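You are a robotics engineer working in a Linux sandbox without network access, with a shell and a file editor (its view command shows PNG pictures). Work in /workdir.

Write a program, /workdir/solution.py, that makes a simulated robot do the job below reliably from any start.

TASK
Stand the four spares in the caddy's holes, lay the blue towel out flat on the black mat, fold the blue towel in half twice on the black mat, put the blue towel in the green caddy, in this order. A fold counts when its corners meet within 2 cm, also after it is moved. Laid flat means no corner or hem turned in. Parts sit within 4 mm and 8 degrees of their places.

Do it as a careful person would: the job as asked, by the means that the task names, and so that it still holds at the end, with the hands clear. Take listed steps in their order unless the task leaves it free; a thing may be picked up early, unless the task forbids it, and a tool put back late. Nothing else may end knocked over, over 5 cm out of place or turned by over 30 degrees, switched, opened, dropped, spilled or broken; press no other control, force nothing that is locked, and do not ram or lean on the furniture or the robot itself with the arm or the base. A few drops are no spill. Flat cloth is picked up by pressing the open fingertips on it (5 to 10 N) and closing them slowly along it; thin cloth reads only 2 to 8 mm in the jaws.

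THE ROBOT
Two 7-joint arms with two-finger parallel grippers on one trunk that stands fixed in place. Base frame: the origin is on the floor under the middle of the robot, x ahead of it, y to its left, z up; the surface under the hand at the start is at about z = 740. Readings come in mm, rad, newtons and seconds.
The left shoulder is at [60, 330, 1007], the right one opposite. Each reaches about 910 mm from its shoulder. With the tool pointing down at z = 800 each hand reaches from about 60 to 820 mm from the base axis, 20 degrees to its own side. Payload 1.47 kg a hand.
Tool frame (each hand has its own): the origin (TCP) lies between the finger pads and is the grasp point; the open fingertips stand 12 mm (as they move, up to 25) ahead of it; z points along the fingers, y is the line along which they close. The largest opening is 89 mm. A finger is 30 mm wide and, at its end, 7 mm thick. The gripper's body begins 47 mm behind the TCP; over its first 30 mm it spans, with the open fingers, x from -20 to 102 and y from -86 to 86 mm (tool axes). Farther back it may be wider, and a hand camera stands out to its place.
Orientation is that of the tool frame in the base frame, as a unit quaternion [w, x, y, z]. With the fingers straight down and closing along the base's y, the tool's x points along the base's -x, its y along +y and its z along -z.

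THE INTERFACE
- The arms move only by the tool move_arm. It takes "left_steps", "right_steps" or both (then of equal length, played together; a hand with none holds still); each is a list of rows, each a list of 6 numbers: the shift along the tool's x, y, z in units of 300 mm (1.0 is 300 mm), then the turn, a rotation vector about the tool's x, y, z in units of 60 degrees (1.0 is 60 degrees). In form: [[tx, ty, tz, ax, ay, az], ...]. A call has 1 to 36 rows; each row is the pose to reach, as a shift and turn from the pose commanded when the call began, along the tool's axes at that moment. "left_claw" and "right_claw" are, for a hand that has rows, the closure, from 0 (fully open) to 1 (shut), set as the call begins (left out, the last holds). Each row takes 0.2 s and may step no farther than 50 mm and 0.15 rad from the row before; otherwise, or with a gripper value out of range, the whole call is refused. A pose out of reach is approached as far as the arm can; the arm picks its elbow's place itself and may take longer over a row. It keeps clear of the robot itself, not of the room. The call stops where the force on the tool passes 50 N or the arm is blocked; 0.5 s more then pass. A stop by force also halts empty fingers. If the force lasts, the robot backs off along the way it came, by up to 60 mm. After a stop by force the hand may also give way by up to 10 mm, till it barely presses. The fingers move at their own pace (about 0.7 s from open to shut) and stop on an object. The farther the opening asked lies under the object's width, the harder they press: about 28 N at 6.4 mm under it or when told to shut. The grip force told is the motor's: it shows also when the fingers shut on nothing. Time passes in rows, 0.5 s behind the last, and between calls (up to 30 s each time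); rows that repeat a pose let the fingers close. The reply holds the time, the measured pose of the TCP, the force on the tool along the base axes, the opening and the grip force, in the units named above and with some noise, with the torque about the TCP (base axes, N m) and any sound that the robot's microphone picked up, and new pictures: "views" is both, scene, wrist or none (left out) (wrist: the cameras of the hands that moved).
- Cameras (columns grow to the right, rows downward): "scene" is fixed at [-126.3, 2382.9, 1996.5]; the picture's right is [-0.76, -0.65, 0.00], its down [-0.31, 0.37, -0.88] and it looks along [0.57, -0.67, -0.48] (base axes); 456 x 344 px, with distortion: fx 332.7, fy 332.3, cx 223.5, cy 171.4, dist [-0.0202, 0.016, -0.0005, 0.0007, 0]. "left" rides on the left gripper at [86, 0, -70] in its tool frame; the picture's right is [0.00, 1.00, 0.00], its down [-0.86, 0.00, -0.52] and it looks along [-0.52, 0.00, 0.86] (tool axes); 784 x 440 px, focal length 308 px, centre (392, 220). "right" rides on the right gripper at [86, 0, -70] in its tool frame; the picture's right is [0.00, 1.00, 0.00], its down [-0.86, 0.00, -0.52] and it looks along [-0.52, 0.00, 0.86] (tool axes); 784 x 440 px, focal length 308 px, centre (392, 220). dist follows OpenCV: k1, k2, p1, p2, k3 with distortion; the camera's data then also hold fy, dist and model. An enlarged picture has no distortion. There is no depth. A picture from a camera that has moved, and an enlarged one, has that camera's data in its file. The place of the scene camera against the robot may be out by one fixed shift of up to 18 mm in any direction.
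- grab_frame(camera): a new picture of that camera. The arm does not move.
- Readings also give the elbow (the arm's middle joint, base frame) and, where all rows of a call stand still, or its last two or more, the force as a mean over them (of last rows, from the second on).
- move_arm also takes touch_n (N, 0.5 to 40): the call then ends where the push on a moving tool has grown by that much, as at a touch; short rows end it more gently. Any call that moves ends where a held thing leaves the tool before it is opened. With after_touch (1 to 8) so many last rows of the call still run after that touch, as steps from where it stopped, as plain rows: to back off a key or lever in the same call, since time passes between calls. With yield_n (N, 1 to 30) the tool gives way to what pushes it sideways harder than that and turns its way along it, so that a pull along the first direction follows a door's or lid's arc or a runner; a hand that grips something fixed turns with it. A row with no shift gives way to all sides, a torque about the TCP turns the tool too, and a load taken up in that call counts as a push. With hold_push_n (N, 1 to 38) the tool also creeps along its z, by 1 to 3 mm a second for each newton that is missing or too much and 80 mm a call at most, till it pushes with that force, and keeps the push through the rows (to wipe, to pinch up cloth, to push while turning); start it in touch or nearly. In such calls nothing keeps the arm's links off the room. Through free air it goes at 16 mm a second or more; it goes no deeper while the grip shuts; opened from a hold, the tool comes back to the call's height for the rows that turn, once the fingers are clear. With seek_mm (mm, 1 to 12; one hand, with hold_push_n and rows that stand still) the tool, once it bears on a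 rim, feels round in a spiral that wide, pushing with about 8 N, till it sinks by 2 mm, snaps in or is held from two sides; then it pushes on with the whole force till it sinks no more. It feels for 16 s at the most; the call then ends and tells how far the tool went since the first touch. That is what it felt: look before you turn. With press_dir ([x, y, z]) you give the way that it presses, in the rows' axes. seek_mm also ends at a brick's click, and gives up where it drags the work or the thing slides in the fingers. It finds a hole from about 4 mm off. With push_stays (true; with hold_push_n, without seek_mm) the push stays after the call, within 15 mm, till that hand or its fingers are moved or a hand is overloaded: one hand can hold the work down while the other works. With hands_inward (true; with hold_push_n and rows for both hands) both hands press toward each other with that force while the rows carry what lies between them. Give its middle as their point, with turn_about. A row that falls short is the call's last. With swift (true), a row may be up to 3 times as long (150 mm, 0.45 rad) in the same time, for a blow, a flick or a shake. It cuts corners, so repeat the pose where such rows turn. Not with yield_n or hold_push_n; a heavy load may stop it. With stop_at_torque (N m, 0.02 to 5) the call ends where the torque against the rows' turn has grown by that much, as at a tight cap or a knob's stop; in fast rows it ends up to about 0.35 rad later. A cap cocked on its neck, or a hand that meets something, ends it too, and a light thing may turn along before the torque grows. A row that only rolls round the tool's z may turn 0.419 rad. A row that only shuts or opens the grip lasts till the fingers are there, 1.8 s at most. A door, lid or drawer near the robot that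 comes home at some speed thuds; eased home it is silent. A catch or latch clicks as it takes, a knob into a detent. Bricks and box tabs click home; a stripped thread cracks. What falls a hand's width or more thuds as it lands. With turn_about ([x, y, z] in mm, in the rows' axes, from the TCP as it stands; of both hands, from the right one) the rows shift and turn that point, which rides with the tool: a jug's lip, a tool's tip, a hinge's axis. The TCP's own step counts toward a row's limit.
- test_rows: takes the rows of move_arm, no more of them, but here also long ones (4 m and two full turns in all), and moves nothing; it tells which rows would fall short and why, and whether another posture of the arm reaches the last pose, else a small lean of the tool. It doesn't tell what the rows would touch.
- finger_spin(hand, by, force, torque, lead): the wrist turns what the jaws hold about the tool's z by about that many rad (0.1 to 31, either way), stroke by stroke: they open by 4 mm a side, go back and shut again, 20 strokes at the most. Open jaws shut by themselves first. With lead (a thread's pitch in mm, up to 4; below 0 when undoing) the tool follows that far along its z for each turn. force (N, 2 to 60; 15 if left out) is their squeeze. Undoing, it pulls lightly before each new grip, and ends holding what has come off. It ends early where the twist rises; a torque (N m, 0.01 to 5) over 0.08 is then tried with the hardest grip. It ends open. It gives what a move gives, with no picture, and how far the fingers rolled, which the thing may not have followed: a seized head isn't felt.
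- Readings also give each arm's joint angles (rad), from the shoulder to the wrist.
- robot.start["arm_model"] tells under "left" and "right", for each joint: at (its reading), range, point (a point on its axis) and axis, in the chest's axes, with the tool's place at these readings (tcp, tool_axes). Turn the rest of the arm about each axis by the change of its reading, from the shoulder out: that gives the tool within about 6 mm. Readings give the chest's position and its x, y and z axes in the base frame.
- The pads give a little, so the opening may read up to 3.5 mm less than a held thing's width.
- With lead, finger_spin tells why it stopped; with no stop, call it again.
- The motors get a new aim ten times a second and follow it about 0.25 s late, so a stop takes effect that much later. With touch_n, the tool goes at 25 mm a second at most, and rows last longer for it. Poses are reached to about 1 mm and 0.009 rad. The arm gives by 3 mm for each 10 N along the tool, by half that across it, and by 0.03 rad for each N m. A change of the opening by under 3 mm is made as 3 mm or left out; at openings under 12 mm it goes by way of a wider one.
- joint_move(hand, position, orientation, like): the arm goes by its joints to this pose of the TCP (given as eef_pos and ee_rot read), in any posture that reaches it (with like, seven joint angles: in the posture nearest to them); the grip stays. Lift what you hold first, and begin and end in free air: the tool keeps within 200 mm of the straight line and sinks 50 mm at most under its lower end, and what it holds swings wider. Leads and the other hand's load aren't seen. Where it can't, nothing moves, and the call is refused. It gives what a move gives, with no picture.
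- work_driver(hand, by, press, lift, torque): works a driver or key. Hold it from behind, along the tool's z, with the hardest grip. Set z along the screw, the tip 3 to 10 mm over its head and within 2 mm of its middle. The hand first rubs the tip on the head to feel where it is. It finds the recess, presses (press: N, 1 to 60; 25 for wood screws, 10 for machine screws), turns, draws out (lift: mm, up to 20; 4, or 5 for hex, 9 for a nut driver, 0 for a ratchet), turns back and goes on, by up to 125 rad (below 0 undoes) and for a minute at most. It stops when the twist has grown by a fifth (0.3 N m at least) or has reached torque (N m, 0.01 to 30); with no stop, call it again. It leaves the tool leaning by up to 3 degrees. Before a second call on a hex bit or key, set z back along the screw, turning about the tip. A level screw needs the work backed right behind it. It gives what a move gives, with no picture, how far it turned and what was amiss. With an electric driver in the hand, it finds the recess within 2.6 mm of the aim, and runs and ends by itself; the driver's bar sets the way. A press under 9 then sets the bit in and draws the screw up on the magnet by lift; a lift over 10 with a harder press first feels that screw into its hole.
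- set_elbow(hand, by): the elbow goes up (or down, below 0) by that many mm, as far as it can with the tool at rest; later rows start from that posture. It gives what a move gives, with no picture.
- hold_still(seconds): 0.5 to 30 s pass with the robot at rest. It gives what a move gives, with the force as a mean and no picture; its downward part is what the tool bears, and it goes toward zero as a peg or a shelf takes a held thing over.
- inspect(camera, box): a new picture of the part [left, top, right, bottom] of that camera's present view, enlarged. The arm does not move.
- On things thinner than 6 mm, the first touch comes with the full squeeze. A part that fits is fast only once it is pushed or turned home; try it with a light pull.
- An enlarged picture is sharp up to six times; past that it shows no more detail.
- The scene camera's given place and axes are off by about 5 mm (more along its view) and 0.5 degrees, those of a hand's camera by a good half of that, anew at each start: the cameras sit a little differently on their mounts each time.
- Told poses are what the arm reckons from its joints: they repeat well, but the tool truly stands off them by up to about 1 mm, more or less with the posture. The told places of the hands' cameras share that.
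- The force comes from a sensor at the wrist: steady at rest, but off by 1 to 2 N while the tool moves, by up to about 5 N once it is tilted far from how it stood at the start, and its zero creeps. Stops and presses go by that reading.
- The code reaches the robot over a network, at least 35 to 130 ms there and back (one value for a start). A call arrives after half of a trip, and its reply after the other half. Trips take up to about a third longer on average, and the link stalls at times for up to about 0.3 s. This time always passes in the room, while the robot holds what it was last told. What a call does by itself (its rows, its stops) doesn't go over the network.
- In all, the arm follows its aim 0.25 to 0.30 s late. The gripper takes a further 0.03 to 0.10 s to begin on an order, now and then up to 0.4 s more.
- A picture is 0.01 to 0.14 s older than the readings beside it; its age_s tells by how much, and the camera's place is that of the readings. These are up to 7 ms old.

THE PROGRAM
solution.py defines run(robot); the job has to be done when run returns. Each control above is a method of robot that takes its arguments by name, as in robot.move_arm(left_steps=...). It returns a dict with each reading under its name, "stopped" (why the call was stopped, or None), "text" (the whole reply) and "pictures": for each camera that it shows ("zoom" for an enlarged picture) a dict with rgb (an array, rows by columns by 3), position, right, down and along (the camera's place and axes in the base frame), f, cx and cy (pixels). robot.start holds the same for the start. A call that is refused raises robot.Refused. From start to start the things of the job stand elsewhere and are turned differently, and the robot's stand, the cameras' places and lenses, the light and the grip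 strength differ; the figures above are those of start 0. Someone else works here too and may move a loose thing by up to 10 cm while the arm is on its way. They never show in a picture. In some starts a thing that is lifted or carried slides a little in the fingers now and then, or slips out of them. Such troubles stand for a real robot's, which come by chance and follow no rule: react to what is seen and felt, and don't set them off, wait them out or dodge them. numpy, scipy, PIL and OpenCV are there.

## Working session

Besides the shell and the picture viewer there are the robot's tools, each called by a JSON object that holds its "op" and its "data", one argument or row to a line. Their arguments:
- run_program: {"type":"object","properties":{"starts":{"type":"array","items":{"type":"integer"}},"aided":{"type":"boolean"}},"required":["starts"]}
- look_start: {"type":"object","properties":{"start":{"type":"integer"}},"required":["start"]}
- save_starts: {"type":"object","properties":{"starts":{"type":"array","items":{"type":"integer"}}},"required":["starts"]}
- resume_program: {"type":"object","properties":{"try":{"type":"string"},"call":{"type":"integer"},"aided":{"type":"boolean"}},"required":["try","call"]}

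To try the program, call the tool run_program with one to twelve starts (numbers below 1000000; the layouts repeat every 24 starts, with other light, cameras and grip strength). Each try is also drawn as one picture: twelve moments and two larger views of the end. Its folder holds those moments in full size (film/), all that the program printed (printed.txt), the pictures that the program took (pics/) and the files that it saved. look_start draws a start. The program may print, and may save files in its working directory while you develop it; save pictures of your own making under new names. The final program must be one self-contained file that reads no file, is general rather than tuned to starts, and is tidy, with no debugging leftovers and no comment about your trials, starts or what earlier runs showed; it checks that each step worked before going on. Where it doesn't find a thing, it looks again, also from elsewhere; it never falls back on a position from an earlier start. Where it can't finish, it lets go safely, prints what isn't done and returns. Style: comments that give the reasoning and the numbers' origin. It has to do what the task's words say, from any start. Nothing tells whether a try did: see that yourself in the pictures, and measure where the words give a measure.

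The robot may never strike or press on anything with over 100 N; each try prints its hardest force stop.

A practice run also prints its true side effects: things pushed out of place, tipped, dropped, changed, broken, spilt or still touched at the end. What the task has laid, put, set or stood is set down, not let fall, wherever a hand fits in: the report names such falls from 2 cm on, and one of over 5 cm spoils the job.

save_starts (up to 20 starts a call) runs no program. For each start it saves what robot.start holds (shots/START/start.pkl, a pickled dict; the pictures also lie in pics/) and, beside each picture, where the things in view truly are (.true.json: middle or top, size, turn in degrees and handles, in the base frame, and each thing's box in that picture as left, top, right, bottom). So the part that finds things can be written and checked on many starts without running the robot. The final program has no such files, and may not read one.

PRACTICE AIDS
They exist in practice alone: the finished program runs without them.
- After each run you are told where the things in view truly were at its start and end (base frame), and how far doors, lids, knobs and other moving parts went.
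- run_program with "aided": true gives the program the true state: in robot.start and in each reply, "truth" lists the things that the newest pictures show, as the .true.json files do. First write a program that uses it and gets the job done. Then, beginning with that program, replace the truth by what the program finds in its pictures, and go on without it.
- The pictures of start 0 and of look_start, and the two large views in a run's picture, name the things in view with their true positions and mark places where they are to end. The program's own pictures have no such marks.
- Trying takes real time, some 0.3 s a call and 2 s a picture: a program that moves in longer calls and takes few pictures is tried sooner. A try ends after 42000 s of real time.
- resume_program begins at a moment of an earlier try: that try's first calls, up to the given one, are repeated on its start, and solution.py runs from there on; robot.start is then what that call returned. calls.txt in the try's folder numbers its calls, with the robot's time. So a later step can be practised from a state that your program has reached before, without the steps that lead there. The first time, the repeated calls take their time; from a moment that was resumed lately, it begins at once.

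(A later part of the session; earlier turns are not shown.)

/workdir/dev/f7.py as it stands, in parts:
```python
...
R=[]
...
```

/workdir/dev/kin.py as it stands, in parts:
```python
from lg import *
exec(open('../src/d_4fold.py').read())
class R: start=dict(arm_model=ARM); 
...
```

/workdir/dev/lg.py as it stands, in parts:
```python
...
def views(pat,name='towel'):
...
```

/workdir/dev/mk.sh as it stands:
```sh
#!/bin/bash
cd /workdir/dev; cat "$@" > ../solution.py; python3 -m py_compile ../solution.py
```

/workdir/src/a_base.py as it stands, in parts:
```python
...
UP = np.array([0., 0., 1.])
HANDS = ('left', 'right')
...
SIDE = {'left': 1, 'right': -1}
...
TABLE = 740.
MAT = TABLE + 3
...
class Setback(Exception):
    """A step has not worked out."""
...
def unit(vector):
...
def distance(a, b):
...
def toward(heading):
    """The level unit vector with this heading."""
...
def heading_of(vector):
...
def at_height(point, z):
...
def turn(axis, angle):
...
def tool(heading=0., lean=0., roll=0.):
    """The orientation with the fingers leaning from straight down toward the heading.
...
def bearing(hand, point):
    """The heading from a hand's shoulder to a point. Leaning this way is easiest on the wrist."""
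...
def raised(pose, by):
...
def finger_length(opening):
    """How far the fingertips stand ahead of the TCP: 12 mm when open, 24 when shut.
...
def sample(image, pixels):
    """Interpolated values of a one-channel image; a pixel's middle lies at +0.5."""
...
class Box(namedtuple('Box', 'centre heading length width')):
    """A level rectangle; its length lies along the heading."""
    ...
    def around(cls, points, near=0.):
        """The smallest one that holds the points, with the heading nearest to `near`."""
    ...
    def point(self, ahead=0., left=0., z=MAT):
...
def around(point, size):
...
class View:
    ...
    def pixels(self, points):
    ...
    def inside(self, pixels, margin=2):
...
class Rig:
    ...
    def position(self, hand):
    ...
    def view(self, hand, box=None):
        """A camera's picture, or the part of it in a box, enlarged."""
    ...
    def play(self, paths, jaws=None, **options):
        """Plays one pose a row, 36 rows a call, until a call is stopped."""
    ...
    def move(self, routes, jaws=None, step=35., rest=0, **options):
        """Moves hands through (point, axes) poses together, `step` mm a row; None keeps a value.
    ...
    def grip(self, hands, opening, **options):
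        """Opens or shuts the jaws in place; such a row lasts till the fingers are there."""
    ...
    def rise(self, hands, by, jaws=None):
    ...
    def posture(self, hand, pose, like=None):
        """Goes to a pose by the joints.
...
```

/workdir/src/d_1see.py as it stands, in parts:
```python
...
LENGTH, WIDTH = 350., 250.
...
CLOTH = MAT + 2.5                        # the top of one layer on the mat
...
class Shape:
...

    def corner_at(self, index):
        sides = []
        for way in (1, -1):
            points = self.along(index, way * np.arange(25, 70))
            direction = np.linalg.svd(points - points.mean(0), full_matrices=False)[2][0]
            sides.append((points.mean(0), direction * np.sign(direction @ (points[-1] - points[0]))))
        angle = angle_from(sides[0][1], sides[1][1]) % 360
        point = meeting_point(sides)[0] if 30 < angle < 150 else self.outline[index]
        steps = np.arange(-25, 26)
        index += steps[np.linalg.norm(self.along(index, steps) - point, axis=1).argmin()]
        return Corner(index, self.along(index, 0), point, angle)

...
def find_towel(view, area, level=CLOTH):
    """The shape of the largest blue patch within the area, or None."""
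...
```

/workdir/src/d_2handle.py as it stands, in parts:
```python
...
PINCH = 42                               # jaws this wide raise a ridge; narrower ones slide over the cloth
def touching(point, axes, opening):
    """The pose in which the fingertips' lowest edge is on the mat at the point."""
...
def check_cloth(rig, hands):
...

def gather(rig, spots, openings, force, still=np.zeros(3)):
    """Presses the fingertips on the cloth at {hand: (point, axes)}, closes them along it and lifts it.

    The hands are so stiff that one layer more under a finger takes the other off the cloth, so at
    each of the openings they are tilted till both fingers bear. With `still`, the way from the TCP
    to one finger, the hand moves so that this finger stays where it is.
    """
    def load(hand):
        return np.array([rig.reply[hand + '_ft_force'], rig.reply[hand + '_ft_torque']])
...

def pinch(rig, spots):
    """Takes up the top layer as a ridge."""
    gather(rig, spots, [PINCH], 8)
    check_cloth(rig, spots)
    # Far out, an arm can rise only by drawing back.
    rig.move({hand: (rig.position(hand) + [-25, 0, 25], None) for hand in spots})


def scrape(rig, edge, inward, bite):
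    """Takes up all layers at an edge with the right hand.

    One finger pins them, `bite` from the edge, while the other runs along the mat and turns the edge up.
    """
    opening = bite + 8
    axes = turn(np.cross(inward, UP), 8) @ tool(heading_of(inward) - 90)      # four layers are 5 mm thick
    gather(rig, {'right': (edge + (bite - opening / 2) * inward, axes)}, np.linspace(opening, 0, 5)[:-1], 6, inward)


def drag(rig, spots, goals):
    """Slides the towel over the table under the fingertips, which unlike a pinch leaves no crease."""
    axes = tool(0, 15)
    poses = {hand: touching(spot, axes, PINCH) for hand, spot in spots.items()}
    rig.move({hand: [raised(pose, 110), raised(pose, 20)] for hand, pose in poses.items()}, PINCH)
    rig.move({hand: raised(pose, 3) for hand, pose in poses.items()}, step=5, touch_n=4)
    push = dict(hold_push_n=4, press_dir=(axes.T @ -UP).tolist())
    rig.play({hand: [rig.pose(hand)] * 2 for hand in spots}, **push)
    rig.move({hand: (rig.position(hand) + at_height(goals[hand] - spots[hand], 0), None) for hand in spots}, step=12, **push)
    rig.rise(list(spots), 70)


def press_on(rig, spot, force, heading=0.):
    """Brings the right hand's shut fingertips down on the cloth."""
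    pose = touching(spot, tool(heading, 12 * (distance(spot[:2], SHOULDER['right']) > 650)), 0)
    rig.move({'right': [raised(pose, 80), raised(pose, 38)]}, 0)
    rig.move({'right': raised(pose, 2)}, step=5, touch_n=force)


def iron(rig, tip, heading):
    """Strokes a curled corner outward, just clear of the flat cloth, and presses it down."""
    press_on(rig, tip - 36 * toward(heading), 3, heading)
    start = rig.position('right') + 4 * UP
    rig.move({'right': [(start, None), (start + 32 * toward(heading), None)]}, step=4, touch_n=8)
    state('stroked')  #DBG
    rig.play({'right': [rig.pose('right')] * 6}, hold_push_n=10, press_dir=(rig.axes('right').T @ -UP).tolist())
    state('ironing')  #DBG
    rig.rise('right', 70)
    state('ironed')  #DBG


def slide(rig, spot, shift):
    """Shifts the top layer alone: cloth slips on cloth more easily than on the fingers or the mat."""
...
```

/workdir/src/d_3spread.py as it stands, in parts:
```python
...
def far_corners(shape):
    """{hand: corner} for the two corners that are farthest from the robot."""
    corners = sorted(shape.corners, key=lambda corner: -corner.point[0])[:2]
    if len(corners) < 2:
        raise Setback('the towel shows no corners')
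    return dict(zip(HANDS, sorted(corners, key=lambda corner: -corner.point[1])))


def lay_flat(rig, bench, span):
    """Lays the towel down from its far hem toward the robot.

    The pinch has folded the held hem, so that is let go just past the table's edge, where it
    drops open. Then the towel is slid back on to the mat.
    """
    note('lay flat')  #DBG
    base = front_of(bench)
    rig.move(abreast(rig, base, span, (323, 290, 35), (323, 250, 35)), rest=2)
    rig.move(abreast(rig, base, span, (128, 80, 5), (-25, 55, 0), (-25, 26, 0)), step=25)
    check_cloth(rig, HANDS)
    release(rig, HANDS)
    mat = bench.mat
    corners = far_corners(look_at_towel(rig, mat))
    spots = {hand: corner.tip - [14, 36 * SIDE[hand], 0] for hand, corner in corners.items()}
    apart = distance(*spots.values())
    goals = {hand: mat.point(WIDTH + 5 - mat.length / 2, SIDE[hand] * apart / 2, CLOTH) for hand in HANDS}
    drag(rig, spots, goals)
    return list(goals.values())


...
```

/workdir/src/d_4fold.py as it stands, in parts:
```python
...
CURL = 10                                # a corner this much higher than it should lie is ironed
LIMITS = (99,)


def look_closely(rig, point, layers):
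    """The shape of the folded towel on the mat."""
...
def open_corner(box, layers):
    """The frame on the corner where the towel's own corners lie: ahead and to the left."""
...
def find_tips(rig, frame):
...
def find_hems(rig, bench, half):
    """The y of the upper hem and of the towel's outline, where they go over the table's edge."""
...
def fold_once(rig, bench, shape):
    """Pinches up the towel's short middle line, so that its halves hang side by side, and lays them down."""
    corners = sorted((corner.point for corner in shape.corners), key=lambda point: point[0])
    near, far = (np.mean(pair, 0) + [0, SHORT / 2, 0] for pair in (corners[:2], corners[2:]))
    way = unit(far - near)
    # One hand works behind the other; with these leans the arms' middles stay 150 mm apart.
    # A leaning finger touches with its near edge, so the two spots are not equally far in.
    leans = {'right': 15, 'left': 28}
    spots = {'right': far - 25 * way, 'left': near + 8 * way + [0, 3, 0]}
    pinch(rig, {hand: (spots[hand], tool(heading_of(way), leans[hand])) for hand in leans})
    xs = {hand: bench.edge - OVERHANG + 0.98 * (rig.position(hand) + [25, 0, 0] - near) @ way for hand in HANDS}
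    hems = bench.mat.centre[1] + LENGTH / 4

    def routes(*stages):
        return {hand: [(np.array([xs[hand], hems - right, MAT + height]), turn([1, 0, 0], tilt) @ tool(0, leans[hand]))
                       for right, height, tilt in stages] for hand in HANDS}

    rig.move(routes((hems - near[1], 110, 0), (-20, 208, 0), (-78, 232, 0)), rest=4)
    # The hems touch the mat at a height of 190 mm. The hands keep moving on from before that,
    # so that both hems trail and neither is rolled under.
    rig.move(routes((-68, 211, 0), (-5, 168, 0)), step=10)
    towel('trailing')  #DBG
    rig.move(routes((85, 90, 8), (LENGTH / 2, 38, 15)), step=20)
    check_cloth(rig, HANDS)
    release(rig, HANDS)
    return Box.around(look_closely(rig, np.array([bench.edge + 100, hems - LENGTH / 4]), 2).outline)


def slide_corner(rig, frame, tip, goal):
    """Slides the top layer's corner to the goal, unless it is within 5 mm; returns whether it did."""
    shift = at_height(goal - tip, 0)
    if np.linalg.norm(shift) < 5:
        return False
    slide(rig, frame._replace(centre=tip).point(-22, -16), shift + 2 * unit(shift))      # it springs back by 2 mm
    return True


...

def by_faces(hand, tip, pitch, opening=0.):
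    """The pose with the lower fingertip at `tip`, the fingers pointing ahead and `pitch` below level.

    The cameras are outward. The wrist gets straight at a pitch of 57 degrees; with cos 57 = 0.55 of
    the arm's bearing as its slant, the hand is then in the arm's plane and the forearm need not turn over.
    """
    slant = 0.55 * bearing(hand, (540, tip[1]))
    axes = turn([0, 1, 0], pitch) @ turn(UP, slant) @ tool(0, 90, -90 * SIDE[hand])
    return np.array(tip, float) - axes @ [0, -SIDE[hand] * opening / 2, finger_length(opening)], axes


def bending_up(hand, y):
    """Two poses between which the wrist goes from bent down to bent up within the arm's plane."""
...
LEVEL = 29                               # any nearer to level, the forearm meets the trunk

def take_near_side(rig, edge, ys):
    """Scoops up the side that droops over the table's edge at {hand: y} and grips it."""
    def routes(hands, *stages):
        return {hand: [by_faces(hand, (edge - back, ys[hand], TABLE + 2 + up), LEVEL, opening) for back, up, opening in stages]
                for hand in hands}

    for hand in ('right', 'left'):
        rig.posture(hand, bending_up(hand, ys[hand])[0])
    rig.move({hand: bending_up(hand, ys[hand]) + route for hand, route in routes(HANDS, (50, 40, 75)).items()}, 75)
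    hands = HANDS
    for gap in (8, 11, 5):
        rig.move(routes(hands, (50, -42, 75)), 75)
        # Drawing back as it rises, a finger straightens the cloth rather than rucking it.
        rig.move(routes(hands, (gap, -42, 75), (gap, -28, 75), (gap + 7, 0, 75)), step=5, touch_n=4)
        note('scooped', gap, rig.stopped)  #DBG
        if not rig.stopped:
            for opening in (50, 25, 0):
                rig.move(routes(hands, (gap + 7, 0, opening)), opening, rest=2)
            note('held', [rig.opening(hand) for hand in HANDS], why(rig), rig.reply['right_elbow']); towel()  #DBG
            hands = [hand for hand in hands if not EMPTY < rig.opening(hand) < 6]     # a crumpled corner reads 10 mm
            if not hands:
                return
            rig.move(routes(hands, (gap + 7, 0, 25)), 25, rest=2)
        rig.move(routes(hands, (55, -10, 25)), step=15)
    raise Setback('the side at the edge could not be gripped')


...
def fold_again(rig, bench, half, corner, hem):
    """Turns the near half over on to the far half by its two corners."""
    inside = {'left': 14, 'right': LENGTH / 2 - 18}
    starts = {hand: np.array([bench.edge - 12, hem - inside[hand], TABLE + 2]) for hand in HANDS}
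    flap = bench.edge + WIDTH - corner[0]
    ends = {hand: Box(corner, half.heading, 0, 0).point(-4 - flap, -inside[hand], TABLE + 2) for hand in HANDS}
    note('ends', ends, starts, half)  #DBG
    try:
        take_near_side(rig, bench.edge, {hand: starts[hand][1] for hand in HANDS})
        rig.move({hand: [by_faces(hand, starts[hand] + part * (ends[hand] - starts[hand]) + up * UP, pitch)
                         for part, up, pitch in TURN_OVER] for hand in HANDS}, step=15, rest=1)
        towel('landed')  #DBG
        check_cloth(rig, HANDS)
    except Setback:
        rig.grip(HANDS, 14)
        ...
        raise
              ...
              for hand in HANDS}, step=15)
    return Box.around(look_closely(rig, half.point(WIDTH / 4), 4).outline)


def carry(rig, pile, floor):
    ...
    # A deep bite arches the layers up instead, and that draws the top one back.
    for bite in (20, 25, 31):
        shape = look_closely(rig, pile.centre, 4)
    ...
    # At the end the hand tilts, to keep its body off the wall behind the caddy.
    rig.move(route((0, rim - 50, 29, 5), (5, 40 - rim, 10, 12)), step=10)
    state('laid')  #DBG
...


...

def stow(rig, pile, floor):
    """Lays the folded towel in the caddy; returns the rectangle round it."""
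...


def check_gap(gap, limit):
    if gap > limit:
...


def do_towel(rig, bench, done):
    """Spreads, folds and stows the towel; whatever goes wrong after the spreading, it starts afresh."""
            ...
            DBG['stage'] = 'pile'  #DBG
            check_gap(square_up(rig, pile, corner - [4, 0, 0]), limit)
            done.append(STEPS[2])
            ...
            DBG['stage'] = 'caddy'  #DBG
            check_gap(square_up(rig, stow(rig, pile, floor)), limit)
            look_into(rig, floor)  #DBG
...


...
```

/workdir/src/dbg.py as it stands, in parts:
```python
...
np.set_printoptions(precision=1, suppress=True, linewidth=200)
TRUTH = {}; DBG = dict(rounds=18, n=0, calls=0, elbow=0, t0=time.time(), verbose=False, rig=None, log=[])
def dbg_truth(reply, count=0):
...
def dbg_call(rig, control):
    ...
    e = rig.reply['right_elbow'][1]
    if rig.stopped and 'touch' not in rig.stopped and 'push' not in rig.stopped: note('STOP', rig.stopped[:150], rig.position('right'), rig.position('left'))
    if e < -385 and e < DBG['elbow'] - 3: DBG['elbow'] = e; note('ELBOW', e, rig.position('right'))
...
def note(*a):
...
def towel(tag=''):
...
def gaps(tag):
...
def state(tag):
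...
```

View /tmp/a.png

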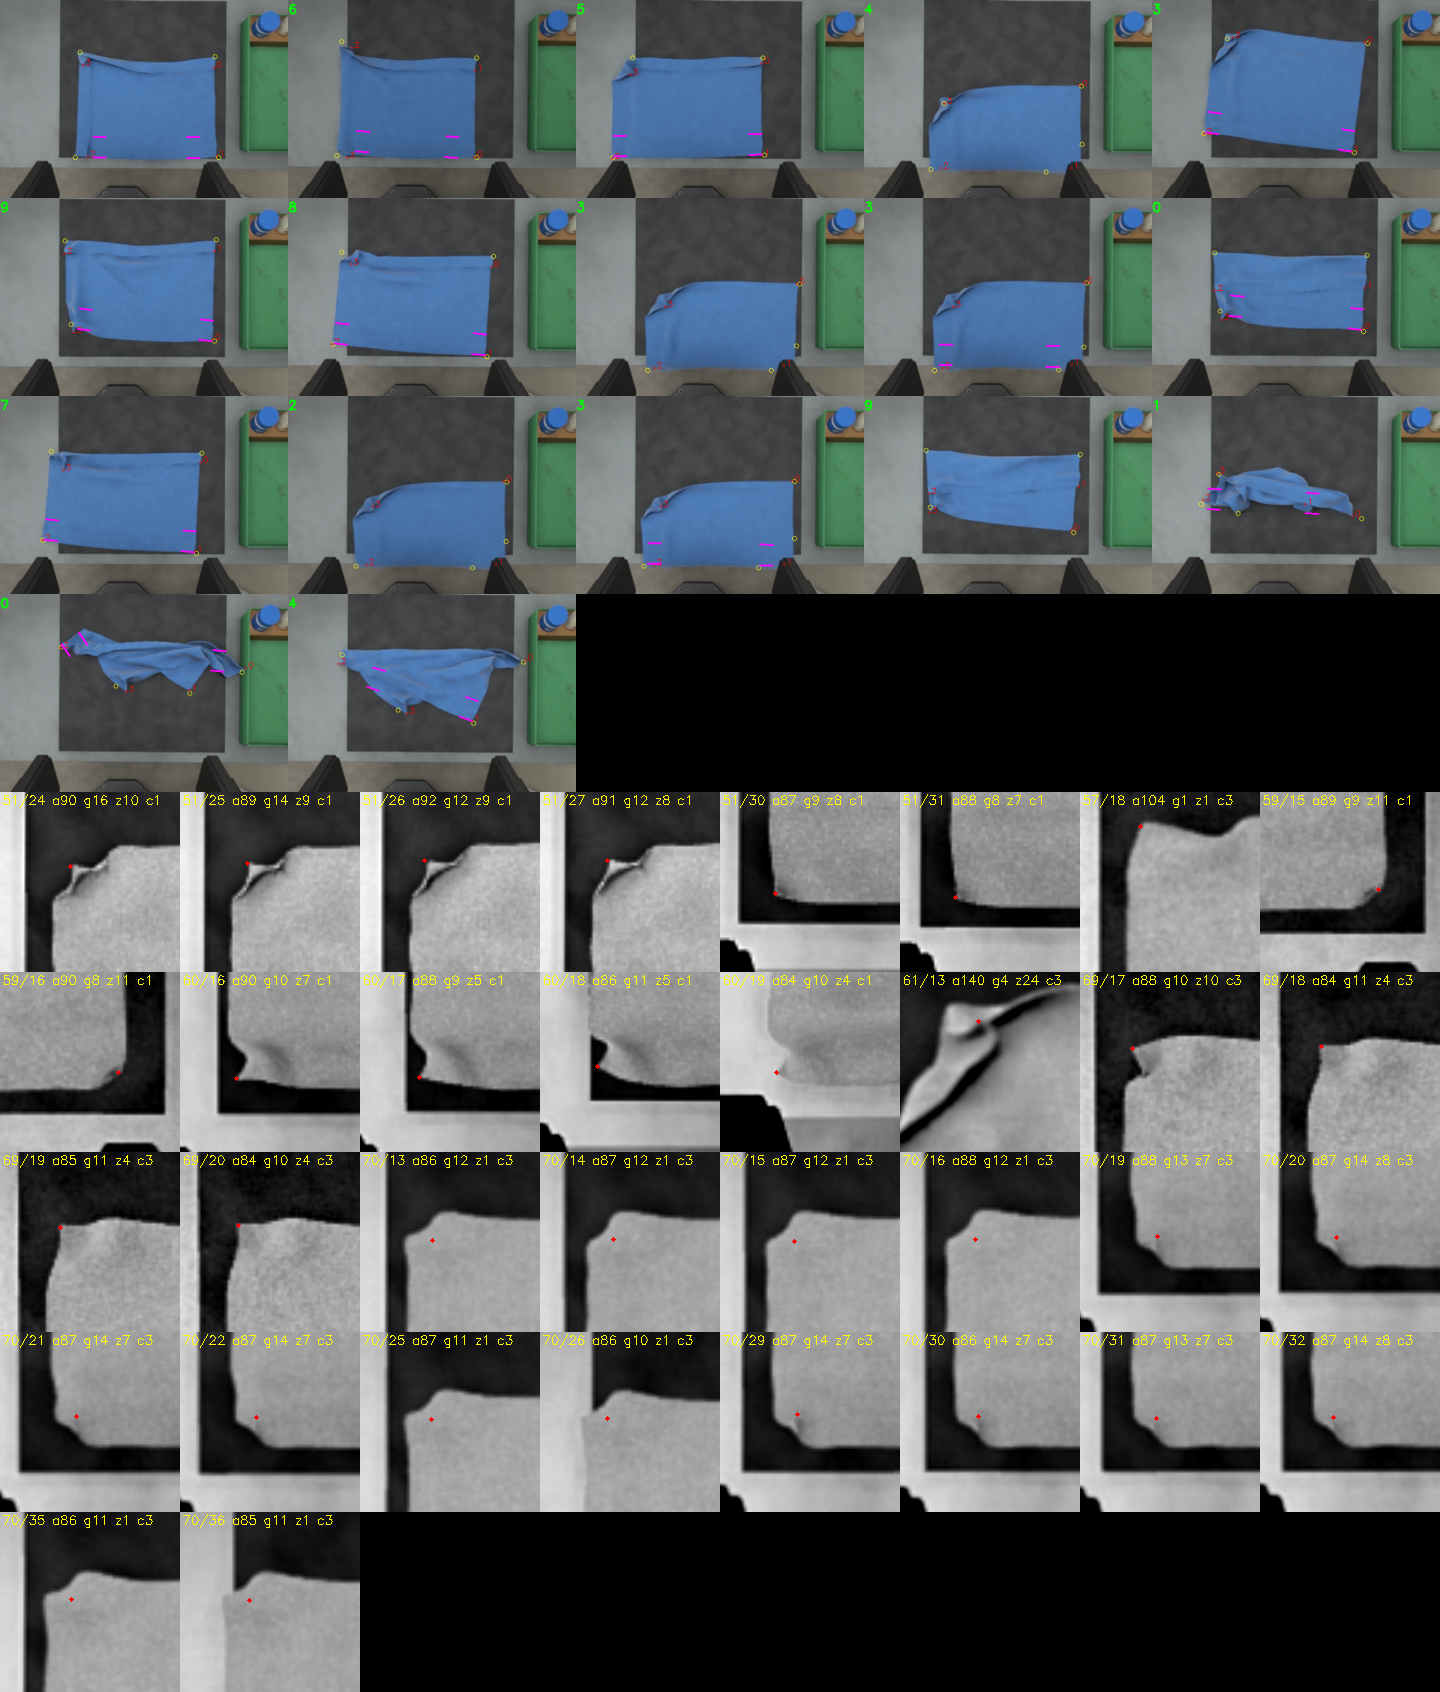

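```bash
cd /workdir/dev; python3 - <<'E'
import glob,re
for d in sorted(glob.glob('../runs/09[38]*')+glob.glob('../runs/100*')):
    t=open(d+'/notes.txt').read()
    o=['%s h%.0f %.0fx%.0f g%.0f'%(m[3][-2:],*map(float,m[:3]),float(m[4])) for m in re.findall(r'box Box.*heading=(?:np.float64\()?([-\d.e]+)\)?, length=([\d.]+), width=([\d.]+)\)\n.*GAP (\w+) ([\d.]+)',t)]
    if o: print(d[-11:].replace('_start','.'),' | '.join(o[-5:]))
E
python3 zs.py 100_start66,100_start71,100_start69 'close|^in' 5 380
```

```text
093.36 in h92 121x178 g20 | in h94 127x176 g21
093.37 in h84 139x177 g27 | in h86 139x179 g34 | in h85 140x178 g34 | in h89 124x179 g16 | in h89 127x177 g14
093.38 in h88 122x179 g25 | in h88 125x178 g21
093.39 in h82 125x180 g32 | in h83 128x181 g31
093.40 in h90 123x174 g18 | in h89 125x174 g20
093.41 in h87 127x174 g25 | in h88 125x175 g19
093.42 in h86 139x186 g43 | in h92 134x179 g36 | in h92 134x179 g39 | in h92 134x179 g39 | in h90 90x191 g38
093.43 in h89 127x180 g28 | in h90 129x181 g22
093.45 in h84 134x183 g28 | in h84 133x179 g24 | in h85 133x179 g24
093.46 in h93 127x179 g34 | in h92 130x177 g33
098.48 in h85 130x185 g34 | in h85 130x185 g30
098.49 in h92 134x178 g24 | in h92 134x178 g22
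098.50 in h87 129x181 g20 | in h88 130x180 g17
098.51 in h87 127x189 g23 | in h87 126x189 g24
098.52 in h88 130x185 g23 | in h89 129x184 g24
098.53 in h91 137x179 g22 | in h91 139x179 g22
098.54 in h84 128x183 g19 | in h85 128x182 g20
098.55 in h85 126x186 g24 | in h85 129x185 g23
098.56 in h92 126x178 g13 | in h92 126x177 g13
098.57 in h88 128x179 g21 | in h88 128x179 g24
098.58 in h88 129x184 g25 | in h89 128x184 g26
098.59 in h97 131x188 g19 | in h97 131x188 g19
100.60 d1 h-0 250x196 g32
100.64 d1 h1 245x180 g20 | d2 h-0 131x186 g17 | d2 h-0 129x186 g14 | in h85 136x181 g24 | in h81 135x186 g18
100.65 d1 h-4 256x196 g46 | d1 h-3 254x181 g5
100.66 d1 h-7 268x180 g26 | d2 h-5 137x187 g149 | d2 h-5 137x187 g149 | in h92 137x178 g149 | in h91 137x174 g149
100.67 d1 h1 245x180 g9 | d2 h1 129x183 g20 | d2 h1 128x183 g11 | in h88 134x180 g24 | in h85 135x184 g32
100.68 d1 h-0 252x180 g12 | d2 h-1 134x183 g18 | d2 h-2 143x185 g23 | in h90 136x184 g32 | in h84 141x185 g28
100.69 d1 h0 252x182 g14 | d2 h-1 130x183 g14 | d2 h-1 130x182 g14 | in h92 132x179 g24 | in h91 132x176 g19
100.71 d1 h-1 254x180 g7 | d2 h-1 129x185 g11 | d2 h-1 129x185 g11 | in h90 135x179 g23 | in h87 135x180 g17
18
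```

View /tmp/a.png

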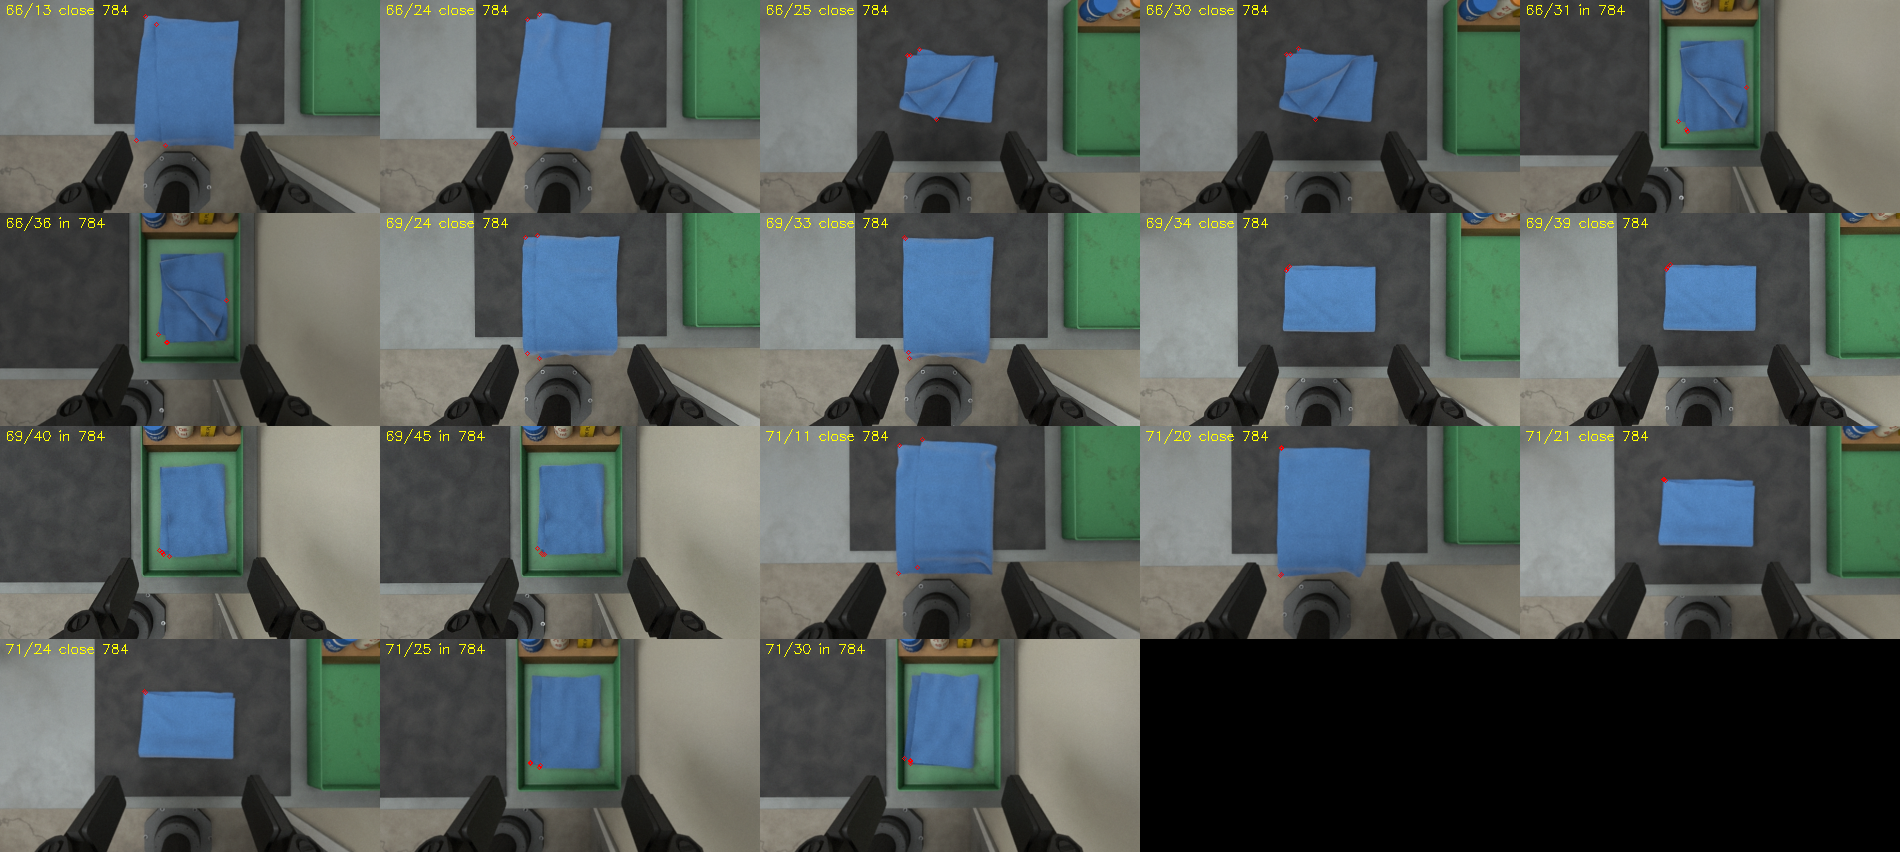

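```bash
cd /workdir/dev; cat > in1.py <<'E'
from lg import *
out=[]
for name in ('close','in'):
  for n,v,tr in views('093,098,100',name):
    s=find_towel(v,around(v.eye+[40,0,0],420 if name=='close' else 236),MAT+10)
    if s is None or s.area>0.4: continue
    b=Box.around(s.outline); C=np.array(tr['blue towel']['own_corners']); g=max(distance(*p) for p in combinations(C,2))
    light=np.log(v.rgb[...,1:].mean(2)+10); dark=cv2.GaussianBlur(light,(0,0),4)-cv2.GaussianBlur(light,(0,0),0.9)
    pts=[b.point(a*(b.length-56),l*(b.width-56),MAT+10) for a in np.arange(-.5,.5,.015) for l in np.arange(-.5,.5,.01)]
    out.append((round(float(np.percentile(sample(dark,v.pixels(pts)),99)),3),n[3:],int(g)))
out.sort(); print(len(out),out[::25],out[-24:],[o for o in out if o[2]>45])
E
python3 in1.py; python3 f7.py 100
```

```text
112 [(0.016, '.54/22', 15), (0.021, '.51/39', 8), (0.026, '.49/25', 21), (0.034, '.41/37', 19), (0.092, '.40/44', 25)] [(0.054, '.45/82', 23), (0.054, '.45/83', 23), (0.055, '.58/22', 24), (0.062, '.46/69', 32), (0.062, '.48/23', 30), (0.062, '.52/33', 23), (0.065, '.48/22', 33), (0.066, '.42/85', 38), (0.07, '.37/91', 16), (0.071, '.52/32', 23), (0.076, '.46/68', 34), (0.083, '.42/84', 36), (0.092, '.40/44', 25), (0.093, '.37/47', 33), (0.097, '.66/31', 148), (0.099, '.37/46', 33), (0.104, '.66/36', 148), (0.105, '.53/25', 22), (0.11, '.37/45', 26), (0.116, '.42/98', 38), (0.117, '.66/25', 148), (0.117, '.66/30', 148), (0.119, '.53/24', 21), (0.222, '.52/29', 33)] [(0.097, '.66/31', 148), (0.104, '.66/36', 148), (0.117, '.66/25', 148), (0.117, '.66/30', 148)]
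60 off N 16 F 18 in N 11 F 16 gath [14. 16. 13. 15.] sum 30 28 op [2.8, 2.8] tilt ['0.1', '0.0'] N [ -3. -29.] F [ -9. -30.] [703. 712.]
64 off N 14 F 17 in N  5 F 17 gath [14. 21. 18. 20.] sum 35 38 op [2.0, 2.3] tilt ['-1.4', '-0.4'] N [ 14. -21.] F [  5. -28.] [702. 697.]
65 off N 19 F 14 in N  7 F 12 gath [18.  9. 14. 20.] sum 27 34 op [2.4, 2.9] tilt ['0.0', '-0.2'] N [  2. -46.] F [  1. -26.] [715. 714.]
66 off N 21 F 17 in N 11 F 14 gath [24.  8. 15. 17.] sum 32 32 op [2.3, 2.3] tilt ['-0.1', '-0.0'] N [-13. -59.] F [-20. -24.] [704. 724.]
67 off N 17 F 18 in N 10 F 14 gath [10. 20. 16. 14.] sum 30 30 op [2.5, 2.5] tilt ['-0.6', '1.3'] N [  4. -27.] F [  2. -32.] [705. 703.]
68 off N 18 F 19 in N 11 F  9 gath [10. 15. 12. 16.] sum 25 28 op [2.2, 2.2] tilt ['-0.1', '-0.6'] N [  2. -27.] F [  5. -30.] [709. 704.]
69 off N 18 F 16 in N  8 F 13 gath [12. 17. 15. 21.] sum 29 36 op [2.4, 2.4] tilt ['0.1', '-0.2'] N [ -6. -28.] F [  4. -26.] [709. 705.]
71 off N 19 F 20 in N  8 F 14 gath [14. 26. 25. 15.] sum 40 40 op [1.6, 2.4] tilt ['-0.8', '0.5'] N [ 13. -38.] F [ 11. -47.] [723. 712.]
```

```bash
cd /workdir/src; python3 - <<'E'
s=open('d_2handle.py').read()
a=s.index('def gather('); b=s.index('def drag(')
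s=s[:a]+'''def pinch(rig, spots):
    """Presses the open fingertips on the cloth at {hand: (point, axes)}, closes them along it and lifts the ridge.

    The hands are so stiff that one layer more under a finger takes the other off the cloth, so
    they are first tilted till both fingers bear.
    """
    def load(hand):
        return np.array([rig.reply[hand + '_ft_force'], rig.reply[hand + '_ft_torque']])

    def press(opening, tilts):
        rig.play({hand: [(rig.position(hand), rig.axes(hand) @ turn([1, 0, 0], tilt))] * 2 for hand, tilt in tilts.items()},
                 opening, hold_push_n=8)

    poses = {hand: touching(*spot, PINCH) for hand, spot in spots.items()}
    for hand in sorted(poses, reverse=True):          # the right hand first, as it has been looking from the middle
        point, axes = raised(poses[hand], 110)        # and drawn back, to keep the elbow bent
        rig.posture(hand, (point - 35 * toward(bearing(hand, point)), axes))
    rig.move({hand: raised(pose, 35) for hand, pose in poses.items()}, PINCH, rest=2)
    free = {hand: load(hand) for hand in poses}
    rig.move({hand: raised(pose, 4) for hand, pose in poses.items()}, step=5, touch_n=6)
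    tilts = dict.fromkeys(poses, 0.)
    for _ in range(6):
        press(PINCH, tilts)
        for hand, tilt in tilts.items():
            push, torque = (load(hand) - free[hand]) @ rig.axes(hand)
            # Where the push acts: -1 and 1 are the two fingertips. A tilt of 1.5 degrees makes up for one layer.
            where = (1000 * torque[0] + finger_length(PINCH) * push[1]) / max(-push[2], 2) / (PINCH / 2 + 3.5)
            tilt = -tilt / 2 if tilt * where < 0 else np.sign(where) * (abs(tilt) or 1.5)
            tilts[hand] = tilt * (abs(where) > 0.6)
            DBG.setdefault('lv', []).append('%s%.1f' % (hand[0], where))  #DBG
        if not any(tilts.values()):
            break
    note('level', PINCH, *DBG.pop('lv'), *[rig.axes(h)[2, 1] * 57.3 for h in poses], *[rig.position(h) for h in poses])  #DBG
    press(0, dict.fromkeys(poses, 0.))
    rig.rise(list(spots), 15)
    note('pinch', [rig.opening(hand) for hand in spots]); towel('pinched')  #DBG
    check_cloth(rig, spots)
    # Far out, an arm can rise only by drawing back.
    rig.move({hand: (rig.position(hand) + [-25, 0, 25], None) for hand in spots})


def scrape(rig, edge, inward, bite):
    """Takes up all layers at a folded edge with the right hand.

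    One finger pins them, `bite` from the edge, while the other runs along the mat and gets under
    them. To keep that one down, the hand tilts the more, the narrower its jaws get.
    """
    def tilted(tilt):
        return turn(np.cross(inward, UP), tilt) @ tool(heading_of(inward) - 90)

    def to_pin(axes, opening):
        return axes @ [0, -opening / 2, finger_length(opening)]

    openings = np.linspace(bite + 8, 0, 5)
    pose = at_height(edge + bite * inward, CLOTH) - to_pin(tilted(8), openings[0]), tilted(8)
    rig.posture('right', raised(pose, 110))
    rig.move({'right': raised(pose, 32)}, openings[0], rest=2)
    rig.move({'right': pose}, step=5, touch_n=4)
    rig.play({'right': [rig.pose('right')] * 2}, hold_push_n=10)
    for opening, narrower, tilt in zip(openings, openings[1:], (10, 13, 18, 22)):
        pin = rig.position('right') + to_pin(rig.axes('right'), opening)
        rig.play({'right': [(pin - to_pin(tilted(tilt), narrower), tilted(tilt))] * 2}, hold_push_n=10)
        rig.play({'right': [rig.pose('right')] * 2}, narrower, hold_push_n=10)
    rig.rise('right', 15)


'''+s[b:]
s=s.replace('''    state('stroked')  #DBG
    rig.play({'right': [rig.pose('right')] * 6}''','''    rig.play({'right': [rig.pose('right')] * 6}''').replace("    state('ironing')  #DBG\n","")
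open('d_2handle.py','w').write(s)

s=open('d_1see.py').read()
s=s.replace('''    def corner_at(self, index):''','''    def shadows(self):
        """By what part the darkest lines well inside it are darker than the cloth beside them."""
        light = np.log(self.view.rgb[..., 1:].mean(2) + 10)
        dark = cv2.GaussianBlur(light, (0, 0), 4) - cv2.GaussianBlur(light, (0, 0), 0.9)
        box, parts = Box.around(self.outline), np.arange(-0.5, 0.5, 0.012)
        points = [box.point(ahead * (box.length - 56), left * (box.width - 56), self.middle[2]) for ahead in parts for left in parts]
        return np.percentile(sample(dark, self.view.pixels(points)), 99)

    def corner_at(self, index):''')
open('d_1see.py','w').write(s)

s=open('d_3spread.py').read()
s=s.replace('''    """{hand: corner} for the two corners that are farthest from the robot."""
    corners = sorted(shape.corners, key=lambda corner: -corner.point[0])[:2]
    if len(corners) < 2:
        raise Setback('the towel shows no corners')
    return dict(zip(HANDS, sorted(corners, key=lambda corner: -corner.point[1])))''','''    """{hand: point} for the points of the outline that lie farthest ahead and to that hand's side."""
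    corners = {hand: shape.outline[(shape.outline @ [1, SIDE[hand], 0]).argmax()] for hand in HANDS}
    if corners['left'][1] - corners['right'][1] < LENGTH - 110:
        raise Setback('the far hem is not spread out')
    return corners''').replace("corner.tip - [14, 36 * SIDE[hand], 0]","corner - [14, 36 * SIDE[hand], 0]")
open('d_3spread.py','w').write(s)

s=open('d_4fold.py').read()
s=s.replace("near + 8 * way + [0, 3, 0]","near + 13 * way + [0, 2, 0]")
a=s.index('def slide_corner'); b=s.index('def by_faces')
s=s[:a]+'''def slide_corner(rig, frame, tip, shift):
    """Slides the top layer by its corner; it springs back by 2 mm."""
    shift = at_height(shift, 0)
    if np.linalg.norm(shift) > 32:
        raise Setback('the layers lie too far askew')
    slide(rig, frame._replace(centre=tip).point(-22, -16), shift + 2 * unit(shift))


def match_hems(rig, bench, half):
    """Slides the upper half on to the lower; returns their far corner, and the y of their hems at the table's edge."""
    DBG['stage'] = 'far'  #DBG
    frame = open_corner(half, 2)
    for again in (True, False):
        top, others = find_tips(rig, frame)
        if not others:
            raise Setback('the corner of the lower half does not show')
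        bottom = max(others, key=lambda tip: tip @ toward(frame.heading + 65))
        curled = [tip for tip in (bottom, top) if again and tip[2] > CLOTH + CURL]
        if not curled:
            break
        for tip in curled:
            iron(rig, tip, frame.heading + 45)
    # Cloth can only be pulled: so toward the robot at its near end, and away from it at its far end.
    back = min(bottom[0] - top[0], 0) - 1
    for _ in range(3):
        DBG['stage'] = 'near'  #DBG
        upper, outline = find_hems(rig, bench, half)
        DBG['stage'] = 'far'  #DBG
        if outline - upper < 7 and not back:
            check_gap(distance(top[:2], bottom[:2]), 11)
            return (top + bottom) / 2, (upper + outline) / 2
        # The far end follows by up to 0.9 as much, and must not overshoot.
        left = min(outline - upper - 1, max(bottom[1] - top[1], 0) + 12)
        slide(rig, np.array([bench.edge + 45, upper - 16, 0]), np.array([back, left, 0]))
        back = 0
        for again in (True, True, False):
            top = find_tips(rig, frame)[0]
            if not again or distance(top[:2], bottom[:2]) < 5:
                break
            slide_corner(rig, frame, top, bottom - top)
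    raise Setback('the halves would not match')


def gap_between(tips):
    return max(distance(*pair) for pair in combinations(tips, 2))


def check_gap(gap, limit):
    if gap > limit:
        raise Setback(f'the corners lie {gap:.0f} mm apart')


def square_up(rig, pile, lowest):
    """Irons the top corner and slides the upper half to its lead over the lowest corner; returns the corners' gap."""
    frame, irons = open_corner(pile, 4), 1
    goal = frame._replace(centre=lowest).point(*LEAD)
    for again in (True, True, True, False):
        top, others = find_tips(rig, frame)
        # A corner that shows ahead of the lowest is the third layer's, which slides with the top one.
        upper = np.mean([top] + [tip for tip in others if (tip - lowest) @ toward(frame.heading) > 4][:1], 0)
        if again and irons and top[2] > CLOTH + 3 + CURL:
            irons -= 1
            iron(rig, top, frame.heading + 45)
        elif again and distance(upper[:2], goal[:2]) > 6:
            slide_corner(rig, frame, top, goal - upper)
        else:
            break
    gap = gap_between([top, *others, at_height(lowest, CLOTH)])
    gaps('%s(%d)' % (DBG.get('stage'), gap))  #DBG
    return gap


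def tidy_up(rig, pile):
    """Slides the upper half up again if the move has drawn it back; returns the corners' gap.

    On the caddy's smooth floor the second layer comes along by half and covers the lowest. So the
    slide is kept short, and the lowest corner is taken to be where it was seen at first.
    """
    frame, lowest = open_corner(pile, 4), None
    for again in (True, False):
        top, others = find_tips(rig, frame)
        if lowest is None:
            lowest = at_height(max([top, *others], key=lambda tip: tip @ toward(frame.heading)), CLOTH + 1)
        gap = gap_between([top, *others, lowest])
        gaps('%s(%d)' % (DBG.get('stage'), gap))  #DBG
        if not again or gap < 14.5 or distance(top[:2], lowest[:2]) < 8:
            return gap
        slide_corner(rig, frame, top, 0.6 * (lowest - top))


'''+s[b:]
a=s.index('def check_gap',s.index('def stow')); b=s.index('def do_towel')
s=s[:a]+s[b:]
s=s.replace('''LIMITS = (99,)
''','''# Gripped by its closed side, the folded towel's upper half draws back by 12 mm, and on the way it
# shifts 8 mm to the left. So it is given half of that as a lead, ahead and to the right.
LEAD = (6, -4)
LIMITS = (99,)
''')
s=s.replace('''def take_near_side(rig, edge, ys):
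    """Scoops up the side that droops over the table's edge at {hand: y} and grips it."""
    def routes(hands, *stages):
        return {hand: [by_faces(hand, (edge - back, ys[hand], TABLE + 2 + up), LEVEL, opening) for back, up, opening in stages]
                for hand in hands}

    for hand in ('right', 'left'):
        rig.posture(hand, bending_up(hand, ys[hand])[0])
    rig.move({hand: bending_up(hand, ys[hand]) + route for hand, route in routes(HANDS, (50, 40, 75)).items()}, 75)
    hands = HANDS
    for gap in (8, 11, 5):
        rig.move(routes(hands, (50, -42, 75)), 75)
        # Drawing back as it rises, a finger straightens the cloth rather than rucking it.
        rig.move(routes(hands, (gap, -42, 75), (gap, -28, 75), (gap + 7, 0, 75)), step=5, touch_n=4)
        note('scooped', gap, rig.stopped)  #DBG
        if not rig.stopped:
            for opening in (50, 25, 0):
                rig.move(routes(hands, (gap + 7, 0, opening)), opening, rest=2)
''','''def take_near_side(rig, edge, grips):
    """Scoops up the side that droops over the table's edge and grips it at {hand: point}."""
    def routes(hands, *stages):
        return {hand: [by_faces(hand, (edge - back if back else grips[hand][0], grips[hand][1], grips[hand][2] + up), LEVEL, opening)
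                       for back, up, opening in stages] for hand in hands}

    for hand in ('right', 'left'):
        rig.posture(hand, bending_up(hand, grips[hand][1])[0])
    rig.move({hand: bending_up(hand, grips[hand][1]) + route for hand, route in routes(HANDS, (50, 40, 75)).items()}, 75)
    hands = HANDS
    for gap in (7, 10, 5):
        rig.move(routes(hands, (50, -42, 75)), 75)
        # Drawing back as it rises, a finger straightens the cloth rather than rucking it.
        rig.move(routes(hands, (gap, -42, 75), (gap, -28, 75), (None, 0, 75)), step=5, touch_n=4)
        note('scooped', gap, rig.stopped)  #DBG
        if not rig.stopped:
            for opening in (50, 25, 0):
                rig.move(routes(hands, (None, 0, opening)), opening, rest=2)
''').replace("rig.move(routes(hands, (gap + 7, 0, 25)), 25, rest=2)","rig.move(routes(hands, (None, 0, 25)), 25, rest=2)")
a=s.index("    starts = {hand: np.array([bench.edge - 12"); b=s.index("        rig.move({hand: [by_faces(hand, starts[hand] + part")
s=s[:a]+'''    fars = {hand: Box(corner, half.heading, 0, 0).point(0, -inside[hand], TABLE + 2) for hand in HANDS}
    # The jaws take 12 mm of the side. Let go from 18 mm up, that falls forward by 30 mm.
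    grips = {hand: np.array([fars[hand][0] - WIDTH + 12, hem - inside[hand], TABLE + 2]) for hand in HANDS}
    if max(grip[0] for grip in grips.values()) > bench.edge:
        raise Setback('too little of the towel is over the edge')
    grips = {hand: np.minimum(grip, [bench.edge - 4, np.inf, np.inf]) for hand, grip in grips.items()}
    starts = {hand: grip + [3, 0, 0] for hand, grip in grips.items()}
    ends = {hand: far + [LEAD[0] + 3 - 30, 0, 0] for hand, far in fars.items()}
    note('ends', ends, starts, half)  #DBG
    try:
        take_near_side(rig, bench.edge, grips)
'''+s[b:]
s=s.replace('''    return Box.around(look_closely(rig, half.point(WIDTH / 4), 4).outline)
''','''    shape = look_closely(rig, half.point(WIDTH / 4), 4)
    note('shadows', shape.shadows() * 1000)  #DBG
    if shape.shadows() > 0.09:                        # wrinkles give up to 0.07, a loose flap 0.1 or more
        raise Setback('a layer was left behind')
    return Box.around(shape.outline)
''')
s=s.replace("for bite in (20, 25, 31):","for bite in (20, 25, 15):").replace("(5, 40 - rim, 10, 12)","(5, 31 - rim, 10, 14)")
s=s.replace("square_up(rig, pile, corner - [4, 0, 0])","square_up(rig, pile, corner)").replace("square_up(rig, stow(rig, pile, floor))","tidy_up(rig, stow(rig, pile, floor))")
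open('d_4fold.py','w').write(s)
E
sed -i "s/if rig.stopped and 'touch' not in rig.stopped/if rig.stopped and 'as was asked' not in rig.stopped and 'touch' not in rig.stopped/; s/rounds=18/rounds=16/" dbg.py; ./mk.sh none.py
```

```text
(no output)
```

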